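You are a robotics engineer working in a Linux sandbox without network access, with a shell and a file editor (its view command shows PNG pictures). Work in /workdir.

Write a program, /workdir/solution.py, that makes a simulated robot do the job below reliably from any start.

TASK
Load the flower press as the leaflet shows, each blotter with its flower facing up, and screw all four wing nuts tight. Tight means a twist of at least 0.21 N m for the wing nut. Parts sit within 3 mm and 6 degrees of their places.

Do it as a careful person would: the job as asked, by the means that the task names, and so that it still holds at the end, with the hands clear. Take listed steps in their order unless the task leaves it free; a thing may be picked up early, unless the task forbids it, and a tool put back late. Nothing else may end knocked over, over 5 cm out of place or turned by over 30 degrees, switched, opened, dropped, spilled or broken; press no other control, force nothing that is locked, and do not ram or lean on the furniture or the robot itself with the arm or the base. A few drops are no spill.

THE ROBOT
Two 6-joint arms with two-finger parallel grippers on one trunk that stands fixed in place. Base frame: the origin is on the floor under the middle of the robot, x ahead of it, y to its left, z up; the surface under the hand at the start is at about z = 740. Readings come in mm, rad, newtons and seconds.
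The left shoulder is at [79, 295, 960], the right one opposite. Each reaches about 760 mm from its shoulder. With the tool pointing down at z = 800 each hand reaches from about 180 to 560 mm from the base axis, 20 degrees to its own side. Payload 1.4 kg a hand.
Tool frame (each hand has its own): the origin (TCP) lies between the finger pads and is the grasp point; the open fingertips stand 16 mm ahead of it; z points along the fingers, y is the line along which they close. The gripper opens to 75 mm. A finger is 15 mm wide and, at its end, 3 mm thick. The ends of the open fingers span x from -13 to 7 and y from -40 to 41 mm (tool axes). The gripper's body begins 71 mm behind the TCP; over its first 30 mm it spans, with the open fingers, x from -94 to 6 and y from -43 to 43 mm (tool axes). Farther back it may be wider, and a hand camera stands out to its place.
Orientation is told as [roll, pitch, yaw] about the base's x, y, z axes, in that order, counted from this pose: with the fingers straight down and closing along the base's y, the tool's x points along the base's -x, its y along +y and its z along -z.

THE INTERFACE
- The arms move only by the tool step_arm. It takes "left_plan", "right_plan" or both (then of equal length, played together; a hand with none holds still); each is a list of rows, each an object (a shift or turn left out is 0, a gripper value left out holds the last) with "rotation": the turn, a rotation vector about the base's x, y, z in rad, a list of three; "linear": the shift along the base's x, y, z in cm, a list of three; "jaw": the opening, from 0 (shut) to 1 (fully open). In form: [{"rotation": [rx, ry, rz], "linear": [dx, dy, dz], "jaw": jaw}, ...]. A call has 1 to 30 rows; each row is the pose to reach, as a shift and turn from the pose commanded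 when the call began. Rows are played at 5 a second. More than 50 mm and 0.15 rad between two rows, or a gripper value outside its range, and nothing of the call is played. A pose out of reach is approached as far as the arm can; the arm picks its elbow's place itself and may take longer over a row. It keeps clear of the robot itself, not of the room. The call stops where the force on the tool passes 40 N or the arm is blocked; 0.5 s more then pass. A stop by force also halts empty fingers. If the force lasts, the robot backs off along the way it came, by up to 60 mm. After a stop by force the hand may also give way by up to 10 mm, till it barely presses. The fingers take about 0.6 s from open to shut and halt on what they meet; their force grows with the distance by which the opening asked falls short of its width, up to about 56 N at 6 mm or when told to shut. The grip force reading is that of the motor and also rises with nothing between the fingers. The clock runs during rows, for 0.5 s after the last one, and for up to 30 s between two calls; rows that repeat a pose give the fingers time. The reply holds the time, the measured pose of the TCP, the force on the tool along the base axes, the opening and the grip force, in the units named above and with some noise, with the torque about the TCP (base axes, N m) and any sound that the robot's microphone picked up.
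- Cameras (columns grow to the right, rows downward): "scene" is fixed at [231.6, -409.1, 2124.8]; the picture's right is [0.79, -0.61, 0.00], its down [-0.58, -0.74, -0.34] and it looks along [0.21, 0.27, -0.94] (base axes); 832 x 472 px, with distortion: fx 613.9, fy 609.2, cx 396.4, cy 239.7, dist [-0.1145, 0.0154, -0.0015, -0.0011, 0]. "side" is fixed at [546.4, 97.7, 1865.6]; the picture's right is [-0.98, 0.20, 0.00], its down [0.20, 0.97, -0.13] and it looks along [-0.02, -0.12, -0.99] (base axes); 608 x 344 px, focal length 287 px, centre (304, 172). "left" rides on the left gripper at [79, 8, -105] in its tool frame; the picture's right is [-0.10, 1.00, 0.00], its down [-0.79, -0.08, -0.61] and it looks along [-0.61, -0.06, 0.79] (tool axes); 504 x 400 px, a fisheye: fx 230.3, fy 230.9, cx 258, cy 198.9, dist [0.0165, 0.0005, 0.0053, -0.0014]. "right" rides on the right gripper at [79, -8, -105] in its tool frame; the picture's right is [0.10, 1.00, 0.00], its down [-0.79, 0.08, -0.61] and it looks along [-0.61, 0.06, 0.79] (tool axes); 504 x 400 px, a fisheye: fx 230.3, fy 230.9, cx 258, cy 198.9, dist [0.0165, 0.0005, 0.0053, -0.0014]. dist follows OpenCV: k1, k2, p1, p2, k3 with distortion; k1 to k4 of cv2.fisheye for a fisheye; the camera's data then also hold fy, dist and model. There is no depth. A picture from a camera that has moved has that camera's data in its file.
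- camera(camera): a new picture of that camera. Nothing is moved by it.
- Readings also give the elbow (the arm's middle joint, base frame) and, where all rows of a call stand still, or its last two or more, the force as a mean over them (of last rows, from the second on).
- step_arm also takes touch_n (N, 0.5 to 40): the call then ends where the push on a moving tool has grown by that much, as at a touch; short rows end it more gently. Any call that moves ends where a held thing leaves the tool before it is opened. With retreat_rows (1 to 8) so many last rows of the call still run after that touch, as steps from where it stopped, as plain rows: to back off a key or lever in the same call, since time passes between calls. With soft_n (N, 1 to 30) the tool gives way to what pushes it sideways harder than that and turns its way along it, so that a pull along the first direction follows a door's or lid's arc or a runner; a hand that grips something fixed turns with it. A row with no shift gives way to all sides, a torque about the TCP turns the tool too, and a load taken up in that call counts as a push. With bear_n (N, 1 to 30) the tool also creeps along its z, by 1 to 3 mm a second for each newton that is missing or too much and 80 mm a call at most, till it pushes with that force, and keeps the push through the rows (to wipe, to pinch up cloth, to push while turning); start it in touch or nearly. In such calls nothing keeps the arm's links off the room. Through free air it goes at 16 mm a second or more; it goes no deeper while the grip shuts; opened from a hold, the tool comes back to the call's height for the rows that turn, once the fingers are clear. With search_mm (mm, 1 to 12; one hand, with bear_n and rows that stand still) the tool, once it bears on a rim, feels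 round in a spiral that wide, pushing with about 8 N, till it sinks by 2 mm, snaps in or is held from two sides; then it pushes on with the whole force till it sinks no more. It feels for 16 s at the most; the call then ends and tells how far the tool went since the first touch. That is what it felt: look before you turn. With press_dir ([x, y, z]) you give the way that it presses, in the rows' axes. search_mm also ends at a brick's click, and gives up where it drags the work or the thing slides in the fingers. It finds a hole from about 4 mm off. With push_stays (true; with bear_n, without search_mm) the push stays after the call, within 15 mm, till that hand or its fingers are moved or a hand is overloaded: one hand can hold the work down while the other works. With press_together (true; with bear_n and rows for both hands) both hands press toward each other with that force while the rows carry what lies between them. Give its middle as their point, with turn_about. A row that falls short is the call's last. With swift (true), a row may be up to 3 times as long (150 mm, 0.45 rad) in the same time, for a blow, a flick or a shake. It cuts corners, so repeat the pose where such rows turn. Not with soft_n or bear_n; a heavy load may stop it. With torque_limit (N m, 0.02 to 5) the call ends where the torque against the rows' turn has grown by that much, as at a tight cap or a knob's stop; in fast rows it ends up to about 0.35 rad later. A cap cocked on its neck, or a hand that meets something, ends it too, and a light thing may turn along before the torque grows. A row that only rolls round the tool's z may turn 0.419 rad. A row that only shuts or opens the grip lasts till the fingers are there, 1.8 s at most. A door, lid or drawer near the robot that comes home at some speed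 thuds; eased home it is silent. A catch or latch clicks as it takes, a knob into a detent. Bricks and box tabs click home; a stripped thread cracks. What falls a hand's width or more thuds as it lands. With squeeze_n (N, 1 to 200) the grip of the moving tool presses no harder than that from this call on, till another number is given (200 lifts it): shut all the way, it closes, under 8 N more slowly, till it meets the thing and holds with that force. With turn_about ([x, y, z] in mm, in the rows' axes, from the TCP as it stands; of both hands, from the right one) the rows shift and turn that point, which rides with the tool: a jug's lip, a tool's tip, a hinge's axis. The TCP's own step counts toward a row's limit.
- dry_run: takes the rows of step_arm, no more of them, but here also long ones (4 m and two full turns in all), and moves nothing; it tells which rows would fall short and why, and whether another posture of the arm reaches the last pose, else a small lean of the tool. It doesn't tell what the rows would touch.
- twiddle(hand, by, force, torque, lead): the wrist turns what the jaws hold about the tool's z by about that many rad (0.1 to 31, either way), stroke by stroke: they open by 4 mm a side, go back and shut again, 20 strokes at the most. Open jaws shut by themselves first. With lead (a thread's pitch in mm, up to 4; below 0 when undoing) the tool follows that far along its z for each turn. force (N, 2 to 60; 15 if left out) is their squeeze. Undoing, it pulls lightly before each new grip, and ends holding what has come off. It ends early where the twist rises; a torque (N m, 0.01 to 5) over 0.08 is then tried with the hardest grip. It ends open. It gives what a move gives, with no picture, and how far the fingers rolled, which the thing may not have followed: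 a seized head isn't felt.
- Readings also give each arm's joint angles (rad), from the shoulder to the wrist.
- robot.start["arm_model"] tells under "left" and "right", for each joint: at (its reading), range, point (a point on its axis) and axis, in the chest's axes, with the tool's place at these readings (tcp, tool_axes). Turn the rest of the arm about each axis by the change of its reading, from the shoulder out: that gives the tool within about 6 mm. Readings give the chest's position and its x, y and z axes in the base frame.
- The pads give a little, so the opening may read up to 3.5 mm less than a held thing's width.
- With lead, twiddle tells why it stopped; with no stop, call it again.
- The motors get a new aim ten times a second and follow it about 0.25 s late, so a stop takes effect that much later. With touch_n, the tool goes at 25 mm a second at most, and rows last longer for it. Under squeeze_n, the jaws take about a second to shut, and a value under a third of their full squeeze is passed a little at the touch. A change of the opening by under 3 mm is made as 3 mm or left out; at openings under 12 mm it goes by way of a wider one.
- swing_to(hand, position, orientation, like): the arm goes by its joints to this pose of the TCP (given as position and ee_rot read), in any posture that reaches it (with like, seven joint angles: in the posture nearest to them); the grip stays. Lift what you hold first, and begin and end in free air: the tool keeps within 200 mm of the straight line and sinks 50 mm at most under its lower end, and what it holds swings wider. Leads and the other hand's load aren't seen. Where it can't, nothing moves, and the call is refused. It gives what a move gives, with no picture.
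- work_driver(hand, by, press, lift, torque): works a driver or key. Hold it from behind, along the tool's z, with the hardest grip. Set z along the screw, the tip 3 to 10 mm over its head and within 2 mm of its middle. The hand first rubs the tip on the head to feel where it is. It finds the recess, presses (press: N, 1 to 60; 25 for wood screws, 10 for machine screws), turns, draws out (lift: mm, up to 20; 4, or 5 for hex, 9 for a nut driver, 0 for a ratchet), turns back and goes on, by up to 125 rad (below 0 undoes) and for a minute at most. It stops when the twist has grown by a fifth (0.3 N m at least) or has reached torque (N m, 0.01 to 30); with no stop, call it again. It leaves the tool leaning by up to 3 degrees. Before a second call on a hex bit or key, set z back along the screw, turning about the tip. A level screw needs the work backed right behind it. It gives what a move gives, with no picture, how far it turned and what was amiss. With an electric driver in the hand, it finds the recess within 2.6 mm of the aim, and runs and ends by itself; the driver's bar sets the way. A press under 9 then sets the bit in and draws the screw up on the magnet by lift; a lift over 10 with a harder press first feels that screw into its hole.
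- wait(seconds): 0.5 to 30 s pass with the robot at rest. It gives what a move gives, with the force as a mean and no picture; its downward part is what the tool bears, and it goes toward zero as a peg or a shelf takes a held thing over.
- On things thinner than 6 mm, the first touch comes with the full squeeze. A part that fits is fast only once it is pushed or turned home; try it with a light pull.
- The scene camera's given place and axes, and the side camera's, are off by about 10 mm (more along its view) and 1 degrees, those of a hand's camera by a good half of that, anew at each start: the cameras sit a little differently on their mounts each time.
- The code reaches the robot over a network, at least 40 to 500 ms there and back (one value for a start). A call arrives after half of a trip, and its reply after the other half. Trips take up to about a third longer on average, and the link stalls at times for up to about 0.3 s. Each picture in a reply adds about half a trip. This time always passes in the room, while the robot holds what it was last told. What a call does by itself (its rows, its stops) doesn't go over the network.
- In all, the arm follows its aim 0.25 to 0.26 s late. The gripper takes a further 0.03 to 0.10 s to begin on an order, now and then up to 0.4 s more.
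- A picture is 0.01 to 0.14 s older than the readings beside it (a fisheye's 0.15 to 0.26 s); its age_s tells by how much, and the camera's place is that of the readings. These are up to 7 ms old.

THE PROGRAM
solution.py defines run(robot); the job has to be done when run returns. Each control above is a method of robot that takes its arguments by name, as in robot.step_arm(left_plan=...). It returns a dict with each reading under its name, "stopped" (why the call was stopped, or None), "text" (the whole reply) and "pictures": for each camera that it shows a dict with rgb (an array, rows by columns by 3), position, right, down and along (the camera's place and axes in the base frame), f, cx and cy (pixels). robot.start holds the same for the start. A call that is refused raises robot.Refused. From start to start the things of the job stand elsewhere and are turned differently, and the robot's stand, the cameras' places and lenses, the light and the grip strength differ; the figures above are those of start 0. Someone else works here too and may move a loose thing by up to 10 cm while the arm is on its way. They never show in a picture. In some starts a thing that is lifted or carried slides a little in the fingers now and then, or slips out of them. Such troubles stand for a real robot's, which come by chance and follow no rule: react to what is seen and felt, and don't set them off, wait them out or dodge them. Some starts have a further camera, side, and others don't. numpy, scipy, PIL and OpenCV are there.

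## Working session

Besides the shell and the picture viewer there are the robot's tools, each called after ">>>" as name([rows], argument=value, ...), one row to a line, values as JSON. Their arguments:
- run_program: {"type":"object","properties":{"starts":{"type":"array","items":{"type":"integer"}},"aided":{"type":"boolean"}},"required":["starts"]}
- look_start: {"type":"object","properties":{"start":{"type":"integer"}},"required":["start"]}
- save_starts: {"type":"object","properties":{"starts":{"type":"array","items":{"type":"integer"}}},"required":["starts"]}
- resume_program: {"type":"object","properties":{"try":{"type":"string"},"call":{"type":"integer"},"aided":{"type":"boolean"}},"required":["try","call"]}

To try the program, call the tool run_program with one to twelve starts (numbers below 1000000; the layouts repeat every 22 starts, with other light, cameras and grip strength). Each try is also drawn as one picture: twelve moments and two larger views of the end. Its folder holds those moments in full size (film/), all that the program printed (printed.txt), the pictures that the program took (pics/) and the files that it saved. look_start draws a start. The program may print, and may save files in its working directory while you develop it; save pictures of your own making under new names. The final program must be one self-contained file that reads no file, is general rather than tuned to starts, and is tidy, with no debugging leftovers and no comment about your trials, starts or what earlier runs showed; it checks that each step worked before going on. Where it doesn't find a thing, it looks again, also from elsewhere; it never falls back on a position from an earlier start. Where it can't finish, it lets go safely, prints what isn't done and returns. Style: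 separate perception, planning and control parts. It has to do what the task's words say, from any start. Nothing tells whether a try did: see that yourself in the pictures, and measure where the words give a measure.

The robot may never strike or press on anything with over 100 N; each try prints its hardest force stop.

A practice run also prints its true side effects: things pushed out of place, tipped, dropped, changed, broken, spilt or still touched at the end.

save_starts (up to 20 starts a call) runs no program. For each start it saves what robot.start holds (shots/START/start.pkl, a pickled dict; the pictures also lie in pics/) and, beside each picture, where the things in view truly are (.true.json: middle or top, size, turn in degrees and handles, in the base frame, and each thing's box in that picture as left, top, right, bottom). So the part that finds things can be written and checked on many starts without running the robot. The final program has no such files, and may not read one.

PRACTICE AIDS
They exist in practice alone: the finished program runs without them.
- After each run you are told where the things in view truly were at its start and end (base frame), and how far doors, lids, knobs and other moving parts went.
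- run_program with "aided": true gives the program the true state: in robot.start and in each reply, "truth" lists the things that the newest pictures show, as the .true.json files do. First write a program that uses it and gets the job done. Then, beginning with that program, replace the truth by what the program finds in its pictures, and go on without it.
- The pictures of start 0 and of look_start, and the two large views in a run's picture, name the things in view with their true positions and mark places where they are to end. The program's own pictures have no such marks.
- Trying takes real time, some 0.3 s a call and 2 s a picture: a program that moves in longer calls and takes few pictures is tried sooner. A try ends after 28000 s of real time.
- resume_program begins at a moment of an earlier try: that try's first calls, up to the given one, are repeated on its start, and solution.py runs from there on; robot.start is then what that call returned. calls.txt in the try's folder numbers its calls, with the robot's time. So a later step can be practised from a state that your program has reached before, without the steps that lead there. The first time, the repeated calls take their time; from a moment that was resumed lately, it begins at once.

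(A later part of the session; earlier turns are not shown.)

```bash
cd /workdir; cat src/p4*.py src/p5*.py
```

```text
# ======================================================================================
# Planning: where parts belong, how to take them, where to put them, and the ways there
# ======================================================================================

TRAVEL_Z = 865.0
WORK_X = 335.0
LEAST_ROOM = 0.03
PITCHES = np.arange(-0.54, 0.67, 0.06)
SQUEEZE = {"felt": 7.0, "washer": 15.0, "nut": 15.0}
FIRM_SQUEEZE = {"washer": 25.0, "nut": 45.0}


def leaflet_steps():
    """The parts in the leaflet's order, each with its seat in the base's frame."""
    steps, top = [], BASE_HEIGHT
    for layer in LAYERS:
        steps += [(kind, level_pose(0, stack * STUD_Y, top + underside(kind), 0)) for kind, stack in zip(layer, (1, -1))]
        top += THICKNESS[layer[0]]
    for kind in BRASS:
        steps += [(kind, level_pose(*stud_tip(*stud)[:2], top + underside(kind), 0)) for stud in STUDS]
        top += THICKNESS["washer"]
    return steps


def heading_of(pose):
    """The yaw at which a tool closes along the pose's y axis."""
    return np.arctan2(-pose[0, 1], pose[1, 1])


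def lies_over(body):
    return body.kind == "nut" and lean_of(body.pose) > 0.5


def route(arm, goal):
    """Poses that take the tool to the goal: directly if it is near, else up, across by the joints and down."""
    twist = twist_between(arm.pose, goal)
    if np.linalg.norm(twist[:2]) < 20 and np.linalg.norm(twist[3:]) < 0.25:
        return [goal]

    def aloft(pose):
        return raised(pose, max(0.0, TRAVEL_Z - pose[2, 3]))

    first, last = (arm.angles_for(aloft(pose))[0] for pose in (arm.pose, goal))
    shares = np.linspace(0, 1, int(np.abs(last - first).max() / 0.12) + 2)
    return [aloft(arm.true_pose(first + (last - first) * share)) for share in shares] + [goal]


def viewpoint(arm, point, distance, swing=0.0):
    """The most upright pose in reach that aims the tool at the point, turned aside by the swing; None if there is none."""
    bearing = np.arctan2(*(point - arm.points[0])[1::-1])
    for pitch in PITCHES[PITCHES > -0.01]:
        pose = tool_pose(point, 0.6 * bearing + swing, pitch) @ make_pose(-UP * distance)
        if arm.room(pose) > LEAST_ROOM:
            return pose
    return None


def finger_points(levels, openings):
    """Points, in the tool frame, that outline the fingers at these levels and openings."""
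    return np.array([[x, side * (opening / 2 + depth), level]
                     for level, back, thickness in zip(levels, *finger_at(np.array(levels)))
                     for x in np.linspace(back, FINGER_FRONT, 5) for depth in (0, thickness)
                     for side in (-1, 1) for opening in openings])


@functools.lru_cache(maxsize=None)
def hand_points(opening, width):
    """Points on the fingertips as they close, on the fingers behind them, and on the gripper's body and camera."""
    bulk = [grid(np.linspace(-94, 6, 6), np.linspace(-43, 43, 5), -71), grid([50, 75, 100], [-30, 0, 30], -100)]
    return (finger_points([FINGER_REACH, 13.0, 8.0, 2.0], np.linspace(opening, width, 3)),
            finger_points(np.arange(-4.0, -60.0, -6.0), [opening]), np.vstack([part.reshape(-1, 3) for part in bulk]))


def headroom(relief, pose, opening, width, within=2):
    """How far the hand at the pose is above all that stands within so many mm of its fingertips, or near the rest."""
    parts = [apply(pose, points) for points in hand_points(round(opening), round(width))]
    return min((part[:, 2] - relief.height(part, near)).min() - margin
               for part, near, margin in zip(parts, (within, within + 1, 10), (0, 1, 6)))


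class Grasp:
    """A pinch on a body, told relative to it so that it follows the estimate.

    The pads close along the body's y turned by the heading. They meet it at pad_x in the tool frame, so
    deep from the fingertips; a plate is taken so far along from its middle.
    """

    def __init__(self, arm, body, heading, pitch, along=0.0, pad_x=0.0, slack=0.0, depth=0.0):
        self.arm, self.body, self.heading, self.pitch = arm, body, heading, pitch
        self.along, self.pad_x, self.slack, self.depth = along, pad_x, slack, depth
        self.grounded = False
        self.follow()

    def follow(self):
        """Takes in the body's present pose, and gives the tool's."""
        if self.body.kind in PLATES:
            self.line = self.body.pose @ level_pose(self.along, 0, 0, self.heading)
            self.contacts = apply(self.line, [[0, side * PLATE_WIDTH / 2, 0] for side in (-1, 1)])
        else:
            rotation, points = turn(UP * (heading_of(self.body.pose) + self.heading)), apply(self.body.pose, self.body.points)
            reaches = [side * points @ rotation[:, 1] for side in (-1, 1)]
            self.contacts = np.array([points[reach > reach.max() - 0.6].mean(0) for reach in reaches])
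            self.line = make_pose(self.contacts.mean(0), rotation)
        self.width = (self.contacts[1] - self.contacts[0]) @ self.line[:3, 1]
        return self.pose

    @property
    def opening(self):
        return self.width + self.slack

    @property
    def pose(self):
        return self.line @ tool_pose(np.zeros(3), 0, self.pitch) @ make_pose([-self.pad_x, 0, self.depth - FINGER_REACH])

    def hold(self):
        """How far both contacts lie within the pads."""
        x, _, z = apply(inverse(self.pose), self.contacts).T
        return min((FINGER_REACH - z).min(), 1.5 * (FINGER_FRONT - x).min(), 1.5 * (x - finger_at(z)[0]).min())

    def go_deep(self, relief, within):
        """Takes the greatest useful depth that the things below allow, and gives the share of it that holds."""
        self.depth = wanted = {"washer": 5.0, "nut": 7.5}.get(self.body.kind) or underside(self.body.kind) + 3.5
        for _ in range(4):
            room = headroom(relief, self.pose, self.opening, self.width, within)
            if room > -0.1:
                self.grounded = self.depth < wanted
                return max(self.hold() / min(wanted, 6.0), 0.0)
            self.depth += room / np.cos(self.pitch)
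        return 0.0

    def lean_left(self):
        """The lean that the body keeps if the hand then pitches as far toward upright as it can."""
        x, _, z = self.pose[:3, :3].T @ self.body.pose[:3, 2]
        pitch = np.arctan2(-x, -z)
        return np.arccos(np.clip(np.hypot(x, z) * np.cos(pitch - np.clip(pitch, PITCHES[0], PITCHES[-1])), -1, 1))


def grasps_of(scene, body):
    """The grasps on the body that are in reach and clear of the other things, the best first."""
    relief, scored = scene.relief(body), []
    lying = lies_over(body)
    headings = np.arange(24) * np.pi / 12 if lying or body.kind == "washer" else (0.0, np.pi)
    alongs = (0.0, -14.0, 14.0, -28.0, 28.0, -42.0, 42.0) if body.kind in PLATES else (0.0,)
    pitches = PITCHES[1::2] if len(headings) > 2 else PITCHES
    for arm, heading, pitch, along in itertools.product(scene.arms.values(), headings, pitches, alongs):
        grasp = Grasp(arm, body, heading, pitch, along, depth=4.0)
        skew = np.linalg.norm(np.diff(apply(inverse(grasp.line), grasp.contacts)[:, 0])) / grasp.width
        room = arm.room(grasp.pose)
        if room < LEAST_ROOM or skew > 0.6 or arm.room(raised(grasp.pose, 40)) < 0:
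            continue
        for pad_x, slack in itertools.product((0.0, 3.5 * np.sign(pitch)) if lying else (0.0,), (13.0, 7.0)):
            grasp = Grasp(arm, body, heading, pitch, along, pad_x, slack)
            roomy, tight = min(grasp.go_deep(relief, 4), 1.0), min(grasp.go_deep(relief, 2), 1.0)
            if tight > 0.09:
                score = 0.6 * roomy + 0.6 * tight + 0.03 * slack + 2 * min(room, 0.12) - 0.006 * abs(along) - 0.6 * skew
                score -= 0.5 * grasp.lean_left() + 0.1 * abs(pitch) if lying else 0.5 * abs(pitch)
                scored.append((score - 0.05 * abs(heading_of(grasp.pose)) + 1e-4 * body.position[1] * np.sign(arm.points[0, 1]), grasp))
    return [grasp for _, grasp in sorted(scored, key=lambda pair: -pair[0])]


def lying_on(scene, body):
    """The loose plates that rest on the body."""
    points = apply(body.pose, grid(*(np.arange(low + 2, high - 1, 2) for low, high in body.boxes[0].T[:2]), 0))
    return [other for other in scene.loose(*PLATES) if other is not body and other.position[2] > body.position[2] + 1
            and (Relief([other]).height(points) > body.position[2]).mean() > 0.03]


def plan_loading(scene, body, seat):
    """A grasp with which one hand brings the body to the seat, and the seat turned to suit it; None if there is none."""
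    if lies_over(body) or lying_on(scene, body):
        return None
    base = scene.base.pose
    if body.kind in PLATES:
        yaws = [np.pi * round(wrap(yaw_of(body.pose) - yaw_of(base)) / np.pi)]
    else:
        yaws = np.arange(24) * np.pi / 12
    seats = [seat @ level_pose(0, 0, 0, yaw) for yaw in yaws]
    for grasp in grasps_of(scene, body)[:150]:
        tools = [base @ turned @ inverse(body.pose) @ grasp.pose for turned in seats]
        rooms = np.array([grasp.arm.room(tool, raised(tool, 60)) for tool in tools])
        if rooms.max() > LEAST_ROOM:
            ease = np.minimum(rooms, 0.2) - 0.03 * np.abs([heading_of(tool) for tool in tools]) - (rooms <= LEAST_ROOM)
            return grasp, seats[ease.argmax()]
    return None


def plan_putting_down(scene, arm, body, near, reserved):
    """A tool pose that sets the held body on bare table, as upright as can be and close to a point; None if there is none.

    Reserved are poses of the base that have to stay free.
    """
    relief = Relief([other for other in scene.inventory if other is not body], [(pose, scene.base) for pose in reserved])
    table_edge = max(tray.position[0] for tray in scene.known("tray")) - 300
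    spots = grid(np.arange(230, 460, 15.0), np.arange(-420, 421, 15.0), TABLE_Z).reshape(-1, 3)
    spots = spots[np.argsort(np.linalg.norm(spots[:, :2] - near, axis=1))]
    tools = [tool_pose(np.zeros(3), yaw, pitch) for yaw in np.arange(-9, 10) * np.pi / 12 for pitch in PITCHES]

    def awkwardness(tool):
        pose = tool @ body.local
        return lean_of(pose) + (0.3 * abs(yaw_of(pose)) if body.kind in PLATES else 0.04 * abs(wrap(heading_of(tool), np.pi)))

    for tool in sorted(tools, key=awkwardness)[:120]:
        lowest = min(apply(tool @ body.local, body.points)[:, 2].min(),
                     apply(tool, hand_points(round(arm.opening), round(arm.opening))[0])[:, 2].min())
        tool = shifted(tool, np.r_[-(tool @ body.local)[:2, 3], 1.5 - lowest])
        footprint = apply(tool @ body.local, body.edges[0].points)
        places = spots[:, None] + footprint
        free = (relief.gap(places).min(1) > (22 if body.kind in PLATES else 45)) & (places[..., 0].min(1) > table_edge)
        for spot in spots[free][:60:4]:
            pose = shifted(tool, spot)
            if arm.room(pose, raised(pose, 50)) > LEAST_ROOM and headroom(relief, pose, arm.opening + 14, arm.opening) > 0:
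                return pose
    return None


def base_outline(pose):
    return apply(pose, Edges.rectangle(BASE_LENGTH / 2, BASE_WIDTH / 2, 0, "wood").points)


def base_route(scene):
    """Poses along which the base slides out from between the trays to where the hands reach its studs from above."""
    trays, poses = Relief(scene.known("tray")), [scene.base.pose]

    def cost(pose):
        return 0.05 * abs(pose[1, 3]) + 25 * abs(yaw_of(pose)) - min(trays.gap(base_outline(pose)).min(), 16)

    for _ in range(60):
        (x, y), yaw = poses[-1][:2, 3], yaw_of(poses[-1])
        options = [level_pose(x + np.clip(WORK_X - x, -12, 12), y + shift, TABLE_Z, yaw + swing)
                   for shift in (0, -3, 3, -8, 8) for swing in (0, -0.02, 0.02)]
        best = min(options, key=cost)
        if np.allclose(best, poses[-1]):
            break
        poses.append(best)
    return poses


def in_the_way(scene, poses):
    """The loose parts that the base would meet along these poses."""
    swept = Relief([], [(pose, scene.base) for pose in poses])
    return [body for body in scene.loose(*PLATES, *BRASS) if swept.gap(apply(body.pose, body.points)).min() < 4]


def plan_base_grip(scene, poses):
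    """An arm, its tool's pose in the base's frame, and the openings to enter and to hold with; None if there is none.

    The fingers spread between the two near studs, or between the boards once these are on.
    """
    parts = scene.riding_on(scene.base)
    top = max([BASE_HEIGHT] + [body.local[2, 3] + underside(body.kind) for body in parts if body.kind in PLATES])
    if sum(body.kind == "board" for body in parts) == 2:
        point, inward, openings = [-20.0, 0, top], [3.0, 0, -7.0], (20.0, 38.0)
    else:
        point, inward, openings = [-HOLE_X, 0, STUD_TOP], [7.0, 0, min(6.0, STUD_TOP - top - 22)], (50.0, FULL_OPENING)
    arms = sorted(scene.arms.values(), key=lambda arm: abs(arm.points[0, 1] - scene.base.position[1]))
    for pitch, arm in itertools.product(PITCHES[PITCHES > -0.01], arms):
        local = tool_pose(point, 0, pitch) @ make_pose(inward)
        if arm.room(raised(poses[0] @ local, 50), *(pose @ local for pose in poses[::3] + poses[-1:])) > LEAST_ROOM:
            return arm, local, openings
    return None


def turning_range(arm, point):
    """The lowest and the highest yaw between which the upright tool turns about the point."""
    yaws = np.arange(-3.1, 3.11, 0.05)
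    runs, _ = ndimage.label([arm.room(tool_pose(point, yaw)) > 0.02 for yaw in yaws])
    longest = yaws[runs == np.bincount(runs, runs > 0).argmax()]
    return (longest[0], longest[-1]) if runs.any() else (0.0, 0.0)


def turning_arm(scene, stud):
    """The arm that turns a nut on this stud of the base best, and its range of yaws."""
    point = apply(scene.base.pose, stud_tip(*stud))
    ranges = [(arm, turning_range(arm, point)) for arm in scene.arms.values()]
    return max(ranges, key=lambda pair: min(np.ptp(pair[1]), 3.5) - 0.001 * abs(pair[0].points[0, 1] - point[1]))


# ======================================================================================
# Control: one hand's moves, grips and looks
# ======================================================================================

class Setback(Exception):
    """A step didn't work as planned."""


class Hand:
    """Drives one arm by the poses its tool is truly to have, and feeds the scene with its readings and pictures."""

    ROWS_PER_CALL = 30

    def __init__(self, robot, finder, name):
        self.robot, self.finder, self.scene, self.name = robot, finder, finder.scene, name
        self.arm, self.side = self.scene.arms[name], 1 if name == "left" else -1
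        self.take_in(robot.start)
        self.commanded, self.lag, self.descents, self.view = self.reading, np.zeros(6), 0, None
        picture = robot.start["pictures"][name]
        camera = make_pose(picture["position"], np.array([picture["right"], picture["down"], picture["along"]]).T)
        self.arm.mount = squared_up(inverse(self.reading) @ camera)

    @property
    def pose(self):
        return self.arm.pose

    @property
    def held(self):
        return next((body for body in self.scene.known() if body.carrier is self.arm), None)

    def take_in(self, reply):
        rotation = Rotation.from_euler("xyz", reply[self.name + "_ee_rot"]).as_matrix() @ TOOL_DOWN
        self.reading = make_pose(reply[self.name + "_position"], rotation)
        self.twist_torque = reply[self.name + "_torque"][2]
        self.arm.opening = reply[self.name + "_width"]
        self.scene.arm_moved(self.arm, self.arm.inverse(self.reading)[0])

    def play(self, commands, opening=None, **options):
        """Plays poses, given as the readings they are to bring; False if a torque limit ended them."""
        for first in range(0, len(commands), self.ROWS_PER_CALL):
            part = commands[first:first + self.ROWS_PER_CALL]
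            twists = [twist_between(self.commanded, command) for command in part]
            rows = [{"linear": (twist[:3] / 10).tolist(), "rotation": twist[3:].tolist()} for twist in twists]
            if opening is not None:
                rows[0]["jaw"] = float(np.clip(opening / FULL_OPENING, 0, 1))
            reply = self.robot.step_arm(**{self.name + "_plan": rows}, **options)
            self.take_in(reply)
            self.commanded = part[-1]
            if reply["stopped"]:
                self._find_command()
                if "torque_limit" in options:
                    return False
                raise Setback(f"the {self.name} hand {reply['stopped'].split(';')[0]}")
        return True

    def _find_command(self):
        """After a stop the robot has a command of its own choosing, which shows where the arm comes to rest."""
        self.take_in(self.robot.step_arm(**{self.name + "_plan": [{"linear": [0, 0, 0]}] * 3}))
        self.commanded = self.reading

    def reading_for(self, pose):
        return self.arm.forward(self.arm.angles_for(pose)[0])[0]

    def glide(self, ends, speeds, turn_rate=0.13, hold=3, **options):
        """Goes straight from command to command, at so many mm and rad a row, and holds still for the arm to come to rest."""
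        commands = [self.commanded]
        for end, speed in zip(ends, np.broadcast_to(speeds, len(ends))):
            start = commands[-1]
            twist = twist_between(start, end)
            rows = int(np.ceil(max(np.linalg.norm(twist[:3]) / speed, np.linalg.norm(twist[3:]) / turn_rate, 1)))
            commands += [nudged(start, twist * (row + 1) / rows) for row in range(rows)]
        return self.play(commands[1:] + commands[-1:] * hold, **options)

    def move(self, *poses, speed=35.0, **options):
        return self.glide([self.reading_for(pose) for pose in poses], speed, **options)

    def travel(self, goal, **options):
        self.descents = 0
        self.move(*route(self.arm, goal), **options)
        if np.any(np.abs(twist_between(self.reading, self.commanded)) > spread(10, 12, 0.05, 0.05)):
            self.commanded = self.reading
            self.move(goal)

    def shift(self, height, speed=12.0, **options):
        """Moves the command straight up or down."""
        self.glide([raised(self.commanded, height)], speed, **options)

    def descend(self, goal, speed=4.0, may_touch=False):
        """Comes down onto the pose from above, aiming off by the lag that the last descents left.

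        The joints' friction makes the arm end the same way whenever it comes the same way.
        """
        command = nudged(self.reading_for(goal), self.lag)
        run_up = [raised(command, 12)] * 3 if self.pose[2, 3] < goal[2, 3] + 6 else []
        self.glide(run_up + [command], [15.0] * len(run_up) + [speed])
        change = twist_between(self.reading, self.commanded) - self.lag
        change[2] *= not may_touch
        self.descents += 1
        self.lag = np.clip(self.lag + max(1 / self.descents, 0.6) * change, -spread(8, 7, 0.04, 0.04), spread(8, 16, 0.04, 0.04))

    def settle(self, goal, tolerance, speed=4.0, touch=False):
        """Descends onto the pose, or presses lightly on what is there, until it is met; the distance that is left."""
        for _ in range(4):
            self.descend(raised(goal, -3.0 * touch), speed, touch)
            miss = np.abs((self.pose[:3, 3] - goal[:3, 3]) * [1, 1, 0.4 if touch else 1]).max()
            if miss < tolerance:
                break
        return miss

    def stir(self, radius):
        """Leads the command round a widening level spiral and back, so that a pressed hole can find its stud."""
        shares = np.arange(1, 21) / 20
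        circle = np.stack([np.cos(5 * np.pi * shares), np.sin(5 * np.pi * shares), 0 * shares], 1)
        self.play([shifted(self.commanded, radius * (0.4 + 0.6 * share) * way) for share, way in zip(shares, circle)]
                  + [self.commanded] * 2)

    def set_opening(self, opening, squeeze=200.0):
        self.play([self.commanded] * 2, opening, squeeze_n=squeeze)

    def picture(self):
        return self.robot.camera(camera=self.name)["pictures"][self.name]

    def look(self, seek=()):
        if self.held:
            self.scene.loosen(self.held, spread(0.1, 0.15, 0.003, 0.003))
        if self.held and self.held.kind == "felt":
            self.held.squash = np.clip((self.arm.opening + 0.4) / PLATE_WIDTH, 0.7, 1)
        self.view = self.scene.view_from(self.arm, self.picture())
        self.finder.observe(self.view, self.arm, seek)

    def calibrate_camera(self):
        """Fits the camera's mount to pictures of the fingers; how well they bear it out."""
        shots = []
        for opening in (34.0, 46.0, 60.0, FULL_OPENING):
            self.set_opening(opening)
            shots.append((self.picture(), self.arm.opening))
        self.arm.mount, support = fit_mount(shots, self.arm.mount)
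        return support


class Crew:
    """The two hands, of which one works while the other waits at its own side."""

    def __init__(self, robot, finder):
        self.hands = [Hand(robot, finder, name) for name in finder.scene.arms]

    def call(self, arm):
        for hand in self.hands:
            if hand.arm is not arm and (hand.pose[1, 3] * hand.side < 290 or hand.pose[2, 3] < TRAVEL_Z - 15):
                self.park(hand)
        return next(hand for hand in self.hands if hand.arm is arm)

    @staticmethod
    def park(hand):
        hand.travel(tool_pose([310, 380 * hand.side, 930]))
```

```bash
cd /workdir; cat src/p6*.py
```

```text
# ======================================================================================
# Control: looking round, moving parts and turning nuts
# ======================================================================================

class Scout:
    """Takes the hands' cameras to where things can be seen."""

    SEARCH_POINTS = grid([520.0, 610.0, 420.0, 300.0], np.arange(-480, 481, 120.0), TABLE_Z).reshape(-1, 3)

    def __init__(self, finder, crew):
        self.finder, self.scene, self.crew = finder, finder.scene, crew

    def look_at(self, point, distance, seek=INVENTORY, swing=0.0, arm=None):
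        """Looks at the point with this arm, or else the nearer; the hand, or None if there is no such viewpoint."""
        for arm in [arm] if arm else sorted(self.scene.arms.values(), key=lambda other: abs(other.points[0, 1] - point[1])):
            pose = viewpoint(arm, np.asarray(point, float), distance, swing)
            if pose is not None:
                hand = self.crew.call(arm)
                hand.travel(pose, opening=FULL_OPENING)
                hand.look(seek)
                return hand
        return None

    def calibrate(self, hand):
        """Calibrates a hand's camera, before other backgrounds too if the fingers stand out badly."""
        fits, nominal = [], hand.arm.mount
        for x, y, pitch in ((460, 250, 0.25), (420, 350, 0.45), (270, 330, 0.0)):
            hand.arm.mount = nominal
            hand.travel(tool_pose([x, y * hand.side, 900], 0, pitch))
            fits.append((hand.calibrate_camera(), hand.arm.mount))
            if fits[-1][0] > 0.52:
                break
        hand.arm.mount = max(fits, key=lambda fit: fit[0])[1]

    def survey(self):
        """Each hand finds its tray; both find the base, which ties their estimates together; then come the parts."""
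        scene, finder = self.scene, self.finder
        for hand in self.crew.hands:
            if hand.arm not in finder.found_by.values():
                self.calibrate(self.crew.call(hand.arm))
            for x, y in ((470, 320), (470, 220), (420, 400), (540, 320), (400, 250)):
                if not any(finder.found_by[tray] is hand.arm for tray in scene.known("tray")):
                    self.look_at([x, y * hand.side, TABLE_Z], 230, ("tray",) + PLATES, arm=hand.arm)
        if scene.missing("tray"):
            raise Setback("a tray isn't to be seen")
        lane = np.mean([apply(tray.pose, [0, -TRAY_Y, 0]) for tray in scene.known("tray")], axis=0)
        arms = sorted(scene.arms.values(), key=lambda arm: -abs(arm.points[0, 1] - lane[1]))
        for (back, distance), arm in itertools.product(((30, 190), (60, 150), (110, 200), (0, 220), (180, 200)), arms):
            if not finder.linked and not (scene.base.found and finder.found_by[scene.base] is arm):
                hand = self.look_at((scene.base.position if scene.base.found else lane) - [back, 0, 0], distance, ["base"], arm=arm)
                if hand and scene.base.found and finder.found_by[scene.base] is not arm:
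                    finder.link(hand.view, arm)
        if not finder.linked:
            raise Setback("the base isn't to be seen by both hands")
        for tray in scene.known("tray"):
            for x in (-70, 40):
                self.look_at(apply(tray.pose, [x, SMALL_PARTS_Y, 0]), 130)

    def find(self, kind, count=1):
        """Looks round, first where such things were last seen, until so many loose ones are known."""
        if len(self.scene.loose(kind)) >= count:
            return
        hints = [body.position * [1, 1, 0] + UP * TABLE_Z for body in self.scene.missing(kind) if body in self.finder.found_by]
        hints += [apply(tray.pose, [x, SMALL_PARTS_Y, 0]) for tray in self.scene.known("tray") for x in (70, -40) if kind in BRASS]
        nearest = hints[0] if hints else np.array([500.0, 0.0, TABLE_Z])
        points = hints + sorted(self.SEARCH_POINTS, key=lambda point: np.linalg.norm(point - nearest))
        for swing, point in itertools.product((0.0, 0.7, -0.7), points):
            self.look_at(point, 135 if kind in BRASS else 190, swing=swing)
            if len(self.scene.loose(kind)) >= count:
                return
        raise Setback(f"no {kind} is to be seen")

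    def inspect(self, body):
        """Settles from several close views what a stray brass thing is and how it lies."""
        spot, sightings = apply(body.pose, body.points.mean(0)), []
        self.scene.lose(body)
        for swing in (0.9, -0.9, 0.0):
            hand = self.look_at(spot, 85, (), swing) or self.look_at(spot, 110, (), swing / 2)
            if hand:
                sightings.append((hand.view, self.finder.brass_evidence(hand.view, hand.arm)))
                arm = hand.arm
        if not (sightings and self.finder.adopt(sightings, arm, spot, body)):
            raise Setback(f"the {body.kind} isn't where it was seen")


class Handler:
    """Picks parts up, threads them onto the studs or puts them down, and slides the base."""

    def __init__(self, finder, crew):
        self.finder, self.scene, self.crew = finder, finder.scene, crew

    def _see(self, hand, *bodies, seek=()):
        """Looks, once more if need be, and insists that the bodies are where they are thought to be."""
        for _ in range(2):
            hand.look(seek)
            doubtful = [body for body in bodies if not self.finder.borne_out(body)]
            if not doubtful:
                return
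        if doubtful[0].carrier is None:
            self.scene.lose(doubtful[0])
        raise Setback(f"the {doubtful[0].kind} isn't where it should be")

    def pick(self, grasp):
        hand, body, planned = self.crew.call(grasp.arm), grasp.body, grasp.body.pose

        def check(seek=()):
            self._see(hand, body, seek=seek)
            change = twist_between(planned, body.pose)
            if np.linalg.norm(change[:3]) > 20 or np.linalg.norm(change[3:]) > 0.45 or hand.arm.room(grasp.follow()) < 0:
                raise Setback(f"the {body.kind} lies otherwise than planned for")
            if grasp.go_deep(self.scene.relief(body), 1) < 0.04:
                raise Setback(f"there is no room to take the {body.kind}")

        tolerance = min(grasp.slack / 5, 1.8 if body.kind in PLATES else 1.3)
        hand.travel(raised(grasp.pose, 60), opening=grasp.opening)
        check(INVENTORY)
        hand.descend(raised(grasp.pose, 30), 10.0)
        check()
        hand.settle(raised(grasp.pose, 14), 2 * tolerance)
        hand.settle(grasp.pose, tolerance, touch=grasp.grounded)
        hand.look()
        if np.abs(grasp.follow()[:3, 3] - hand.pose[:3, 3]).max() > 1.4 * tolerance:
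            if hand.settle(grasp.pose, tolerance, touch=grasp.grounded) > 3.5:
                raise Setback(f"the fingers don't get round the {body.kind}")
        hand.set_opening(0, SQUEEZE.get(body.kind, 10.0))
        self._take(hand, grasp)
        hand.glide([raised(hand.commanded, height) for height in (0, 0, 12, 32)], [1.0, 1.0, 3.0, 10.0])
        if body.kind in BRASS and not lies_over(body):
            hand.set_opening(0, FIRM_SQUEEZE[body.kind])
        self._check_grip(hand, grasp)

    def _take(self, hand, grasp):
        """Enters the body as held, centred between the pads and squared to them."""
        body, pose, line = grasp.body, grasp.body.pose, grasp.line
        pose = swung(pose, line[:3, 3], np.cross(line[:3, 1], hand.pose[:3, 1]) * (body.kind != "washer"))
        pose = shifted(pose, hand.pose[:3, 1] * ((hand.pose[:3, 3] - line[:3, 3]) @ hand.pose[:3, 1]))
        loose = 4.0 if lies_over(body) else 1.0
        self.scene.reset(body, pose, np.array([1.0, 0.5, 0.6, 0.02, 0.03, 0.03]) * loose, hand.arm)

    def _check_grip(self, hand, grasp):
        least = 4.0 if lies_over(grasp.body) else grasp.width * (0.65 if grasp.body.kind == "felt" else 0.8)
        if hand.arm.opening < least:
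            raise Setback(f"the fingers didn't get hold of the {grasp.body.kind}")
        if lies_over(grasp.body):
            hand.look()
        else:
            self._see(hand, grasp.body)

    def thread(self, hand, seat):
        """Brings the held part over its studs, finds them, slides it down and lets it go."""
        scene, body, base = self.scene, hand.held, self.scene.base
        holes = holes_of(body.kind)
        entry = raised(seat, STUD_TOP + underside(body.kind) - seat[2, 3])

        def goal(height):
            return base.pose @ raised(entry, height) @ inverse(body.local)

        def gaps():
            """Looks; how far the holes are beside their studs' tips, and how high over them."""
            self._see(hand, body, base)
            if hand.arm.room(goal(0), goal(25)) < 0 or abs(np.arcsin(goal(0)[2, 0])) > PITCHES[-1] + 0.1:
                raise Setback(f"the {body.kind} has turned in the fingers")
            offsets = apply(inverse(base.pose) @ body.pose, holes) - apply(entry, holes)
            return np.linalg.norm(offsets[:, :2], axis=1).max(), offsets[:, 2].max()

        scene.loosen(base, spread(1.0, 0, 0, 0.01))
        hand.travel(goal(32), speed=28.0)
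        scene.loosen(body, spread(0.4, 0.4, 0.01, 0.01))
        gaps()
        hand.descend(goal(11), 7.0)
        gaps()
        misses = 0
        for attempt in range(18):
            aim = base.pose[:3, :3] @ (0.45 * np.sqrt(max(misses - 1, 0)) * np.array([np.cos(2.4 * misses), np.sin(2.4 * misses), 0]))
            hand.descend(shifted(goal(3), aim), 3.0)
            if gaps()[0] > 1.0 + np.linalg.norm(aim) + 0.1 * attempt:
                continue
            hand.descend(shifted(goal(-9), aim), 3.0, may_touch=True)
            beside, height = gaps()
            if beside < 2.5 and height > -3.5:
                if body.kind in BRASS and height > -2.5:
                    scene.impose_height(body, holes[0], base.position[2] + STUD_TOP - 0.3, 0.4)
                hand.stir(4.0)
                beside, height = gaps()
            if beside < 2.5 and height < -3.5:
                return self._let_slide(hand, body, seat, goal, gaps)
            misses += 1
        raise Setback(f"the {body.kind} doesn't find its studs")

    def _let_slide(self, hand, body, seat, goal, gaps):
        """Lowers a threaded part till the fingertips are just over what lies below, or a nut meets the thread."""
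        scene = self.scene
        tips = apply(inverse(body.local), hand_points(round(hand.arm.opening), round(hand.arm.opening))[0])
        below = max(-tips[:, 2].min() - underside(body.kind), 0.0)
        height = -11.0 if body.kind == "nut" else seat[2, 3] - underside(body.kind) - STUD_TOP + below + 1.5
        if height < -9:
            hand.glide([nudged(hand.reading_for(goal(height)), hand.lag)], 5.0)
            if body.kind != "nut" and gaps()[1] > height + 4:
                hand.stir(3.0)
        if body.kind == "nut":
            local = inverse(scene.base.pose) @ body.pose
            seat = level_pose(*seat[:2, 3], local[2, 3], yaw_of(local))
        hand.set_opening(min(hand.arm.opening / body.squash + 12, FULL_OPENING))
        body.squash = 1.0
        scene.reset(body, scene.base.pose @ seat, spread(0.4, 1.0, 0.005, 0.1 if body.kind == "nut" else 0.005), scene.base)
        hand.shift(TRAVEL_Z - 20 - hand.pose[2, 3])
        try:
            self._see(hand, body)
        except Setback:
            scene.lose(body)
            raise

    def put_down(self, hand, near, reserved):
        body = hand.held
        goal = plan_putting_down(self.scene, hand.arm, body, near, reserved)
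        if goal is None:
            raise Setback(f"there is no free place for the {body.kind}")
        hand.travel(raised(goal, 45), speed=28.0)
        hand.look()
        hand.descend(raised(goal, 12), 8.0)
        hand.descend(goal, may_touch=True)
        hand.set_opening(min(hand.arm.opening / body.squash + 14, FULL_OPENING))
        rest = level_pose(*body.position[:2], TABLE_Z + underside(body.kind), heading_of(body.pose))
        self.scene.lose(body)
        self.scene.sight(body, hand.arm, rest, spread(3, 0.2, 0.002, 0.1))
        hand.shift(50)

    def slide_base(self, poses):
        """Slides the base along the poses, with the fingers spread inside it."""
        scene, base = self.scene, self.scene.base
        plan = plan_base_grip(scene, poses)
        if plan is None:
            raise Setback("no hand reaches the base")
        arm, local, (entering, holding) = plan
        hand = self.crew.call(arm)
        hand.travel(raised(base.pose @ local, 65), opening=entering)
        self._see(hand, base, seek=INVENTORY)
        hand.descend(raised(base.pose @ local, 32), 10.0)
        self._see(hand, base)
        if np.linalg.norm(base.position - poses[0][:3, 3]) > 15:
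            raise Setback("the base stands otherwise than planned for")
        if hand.settle(base.pose @ local, 2.0, 7.0) > 5:
            raise Setback("the fingers don't get into the base")
        hand.set_opening(holding)
        scene.reset(base, base.pose, spread(1.5, 1, 0.01, 0.02), arm)
        try:
            for stretch in [poses[first:first + 6] for first in range(1, len(poses), 6)]:
                hand.move(*(pose @ local for pose in stretch), speed=12.0)
                scene.loosen(base, spread(1.5, 1, 0.01, 0.03))
                scene.unsettle(arm, 1.0)
                hand.look()
            rest = np.clip(poses[-1][:3, 3] - base.position, -20, 20) * [1, 1, 0]
            hand.glide([shifted(hand.commanded, rest)], 6.0)
            hand.glide([hand.reading], 6.0)
        finally:
            hand.set_opening(entering)
            pose = level_pose(*base.position[:2], TABLE_Z, yaw_of(base.pose))
            scene.sight(base, arm, pose, spread(3, 0, 0, 0.03))
            hand.shift(70)
        self._see(hand, base, seek=INVENTORY)


class Screwer:
    """Runs wing nuts down by their wing tips, and tightens them with the pads across the hub."""

    SEATING_TORQUE, TIGHT_TORQUE, LEAST_TORQUE = 0.12, 0.33, 0.26
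    PRESS, STEP = 32.0, 0.07

    def __init__(self, finder, crew):
        self.finder, self.scene, self.crew = finder, finder.scene, crew

    def _axis(self, nut):
        """The top of the nut's hub, taken to be on its stud."""
        x, y, z = nut.local[:3, 3]
        return apply(self.scene.base.pose, [np.sign(x) * HOLE_X, np.sign(y) * STUD_Y, z])

    def _grip_pose(self, nut, yaw):
        """The upright tool with its fingertips beside the upper part of the hub."""
        return tool_pose(self._axis(nut) - 5 * UP, yaw) @ make_pose([1.5, 0, -FINGER_REACH])

    def _see(self, hand, nut, turned=0.0):
        """Looks at the nut after the hand may have turned it by so much."""
        scene = self.scene
        scene.reset(nut, make_pose(self._axis(nut), turn(UP * (yaw_of(nut.pose) + turned))),
                    spread(0.15, 0.5, 0.003, 0.1), scene.base)
        scene.loosen(scene.base, spread(0.7, 0, 0, 0.015))
        for _ in range(2):
            hand.look()
            if self.finder.borne_out(scene.base) and (self.finder.borne_out(nut) or self.finder.find_wings(hand.view, hand.arm, nut)):
                return
        raise Setback("the nut isn't to be seen on its stud")

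    def _approach(self, nut, offset, opening):
        """Brings the better hand round the nut, closing at this angle to its wings; the hand and its range of yaws."""
        arm, (low, high) = turning_arm(self.scene, np.sign(nut.local[1::-1, 3]))
        if high - low < 2.0:
            raise Setback("no hand can turn the nut where the base stands")
        hand = self.crew.call(arm)

        def goal(height):
            return raised(self._grip_pose(nut, self._first_yaw(nut, offset, high)), height)

        hand.travel(goal(40), opening=opening)
        self._see(hand, nut)
        hand.travel(goal(30))
        hand.descend(goal(18), 6.0)
        self._see(hand, nut)
        hand.settle(self._grip_pose(nut, heading_of(hand.pose) + wrap(heading_of(goal(0)) - heading_of(hand.pose), np.pi)), 1.2)
        return hand, low, high

    @staticmethod
    def _first_yaw(nut, offset, high):
        """The highest yaw in range at which the pads close at this angle to the wings."""
        return high - (high - yaw_of(nut.pose) - offset) % np.pi

    def _sweep(self, hand, nut, angle, sink=0.0, **options):
        """Turns the hand about the stud, aiming off in height as on a descent."""
        start = heading_of(hand.pose)
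        yaws = start + angle * np.linspace(0, 1, int(abs(angle) / 0.33) + 2)[1:]
        commands = [raised(hand.reading_for(self._grip_pose(nut, yaw)), hand.lag[2] - sink) for yaw in yaws]
        return hand.play(commands + commands[-1:], swift=True, **options)

    def run_down(self, nut, seat):
        """Turns the nut by half turns until it bears on its washer."""
        hand, low, high = self._approach(nut, 0.0, 46.0)
        for stroke in range(26):
            hand.set_opening(0, SQUEEZE["nut"])
            start, gripped = heading_of(hand.pose), hand.arm.opening > 24
            angle = -min(np.pi, start - low) if gripped else 0.0
            free = self._sweep(hand, nut, angle, 4.0 if stroke < 3 else 0.0, torque_limit=self.SEATING_TORQUE)
            turned = heading_of(hand.pose) - start
            hand.set_opening(46.0)
            nut.restore(nut.local, np.r_[UP * turned / (2 * np.pi), np.zeros(3)])
            self._see(hand, nut, turned)
            if not free and nut.local[2, 3] < seat[2, 3] + 2.0:
                return hand.shift(30)
            self._sweep(hand, nut, self._first_yaw(nut, 0.0, high) - heading_of(hand.pose))
            hand.lag[2] += np.clip(0.7 * (self._grip_pose(nut, 0)[2, 3] - hand.pose[2, 3]), -2, 2)
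        raise Setback("the nut doesn't come down on its washer")

    def _turn_in_place(self, hand, nut, angle):
        """Swings the command slowly about the stud, whatever it presses with."""
        pivot = hand.commanded[:3, 3] + self._axis(nut) - hand.pose[:3, 3]
        axis = hand.reading[:3, :3] @ hand.pose[:3, :3].T @ UP
        hand.glide([swung(hand.commanded, pivot, axis * angle)], 5.0, self.STEP / 2, hold=2)

    def tighten(self, nut):
        """Turns the nut until it resists with the tight torque. Pressing on it keeps the base from turning along."""
        for _ in range(8):
            hand, low, _ = self._approach(nut, np.pi / 2 + 2 * self.STEP, 34.0)
            self._turn_in_place(hand, nut, -2 * self.STEP)
            friction, base_yaw = hand.twist_torque, yaw_of(self.scene.base.pose)
            hand.set_opening(0)
            if not 8 < hand.arm.opening < 16:
                raise Setback("the pads don't lie on the nut's hub")
            hand.shift(-self.PRESS, 8.0)
            start, torque, slipped = heading_of(hand.pose), 0.0, False
            while torque < self.TIGHT_TORQUE and not slipped and heading_of(hand.pose) > low + self.STEP:
                self._turn_in_place(hand, nut, -self.STEP)
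                torque = hand.twist_torque - friction
                if torque > 0.22:
                    self.scene.loosen(self.scene.base, spread(1.5, 0, 0, 0.03))
                    self.scene.loosen(nut, spread(0, 0.1, 0, 0.07))
                    hand.look()
                    slipped = abs(wrap(yaw_of(self.scene.base.pose) - base_yaw)) > 0.08
            self._turn_in_place(hand, nut, self.STEP)
            hand.shift(self.PRESS, 8.0)
            hand.set_opening(34.0)
            hand.shift(30)
            self._see(hand, nut)
            if torque >= (self.LEAST_TORQUE if slipped else self.TIGHT_TORQUE):
                return
        raise Setback("the nut doesn't come tight")
```

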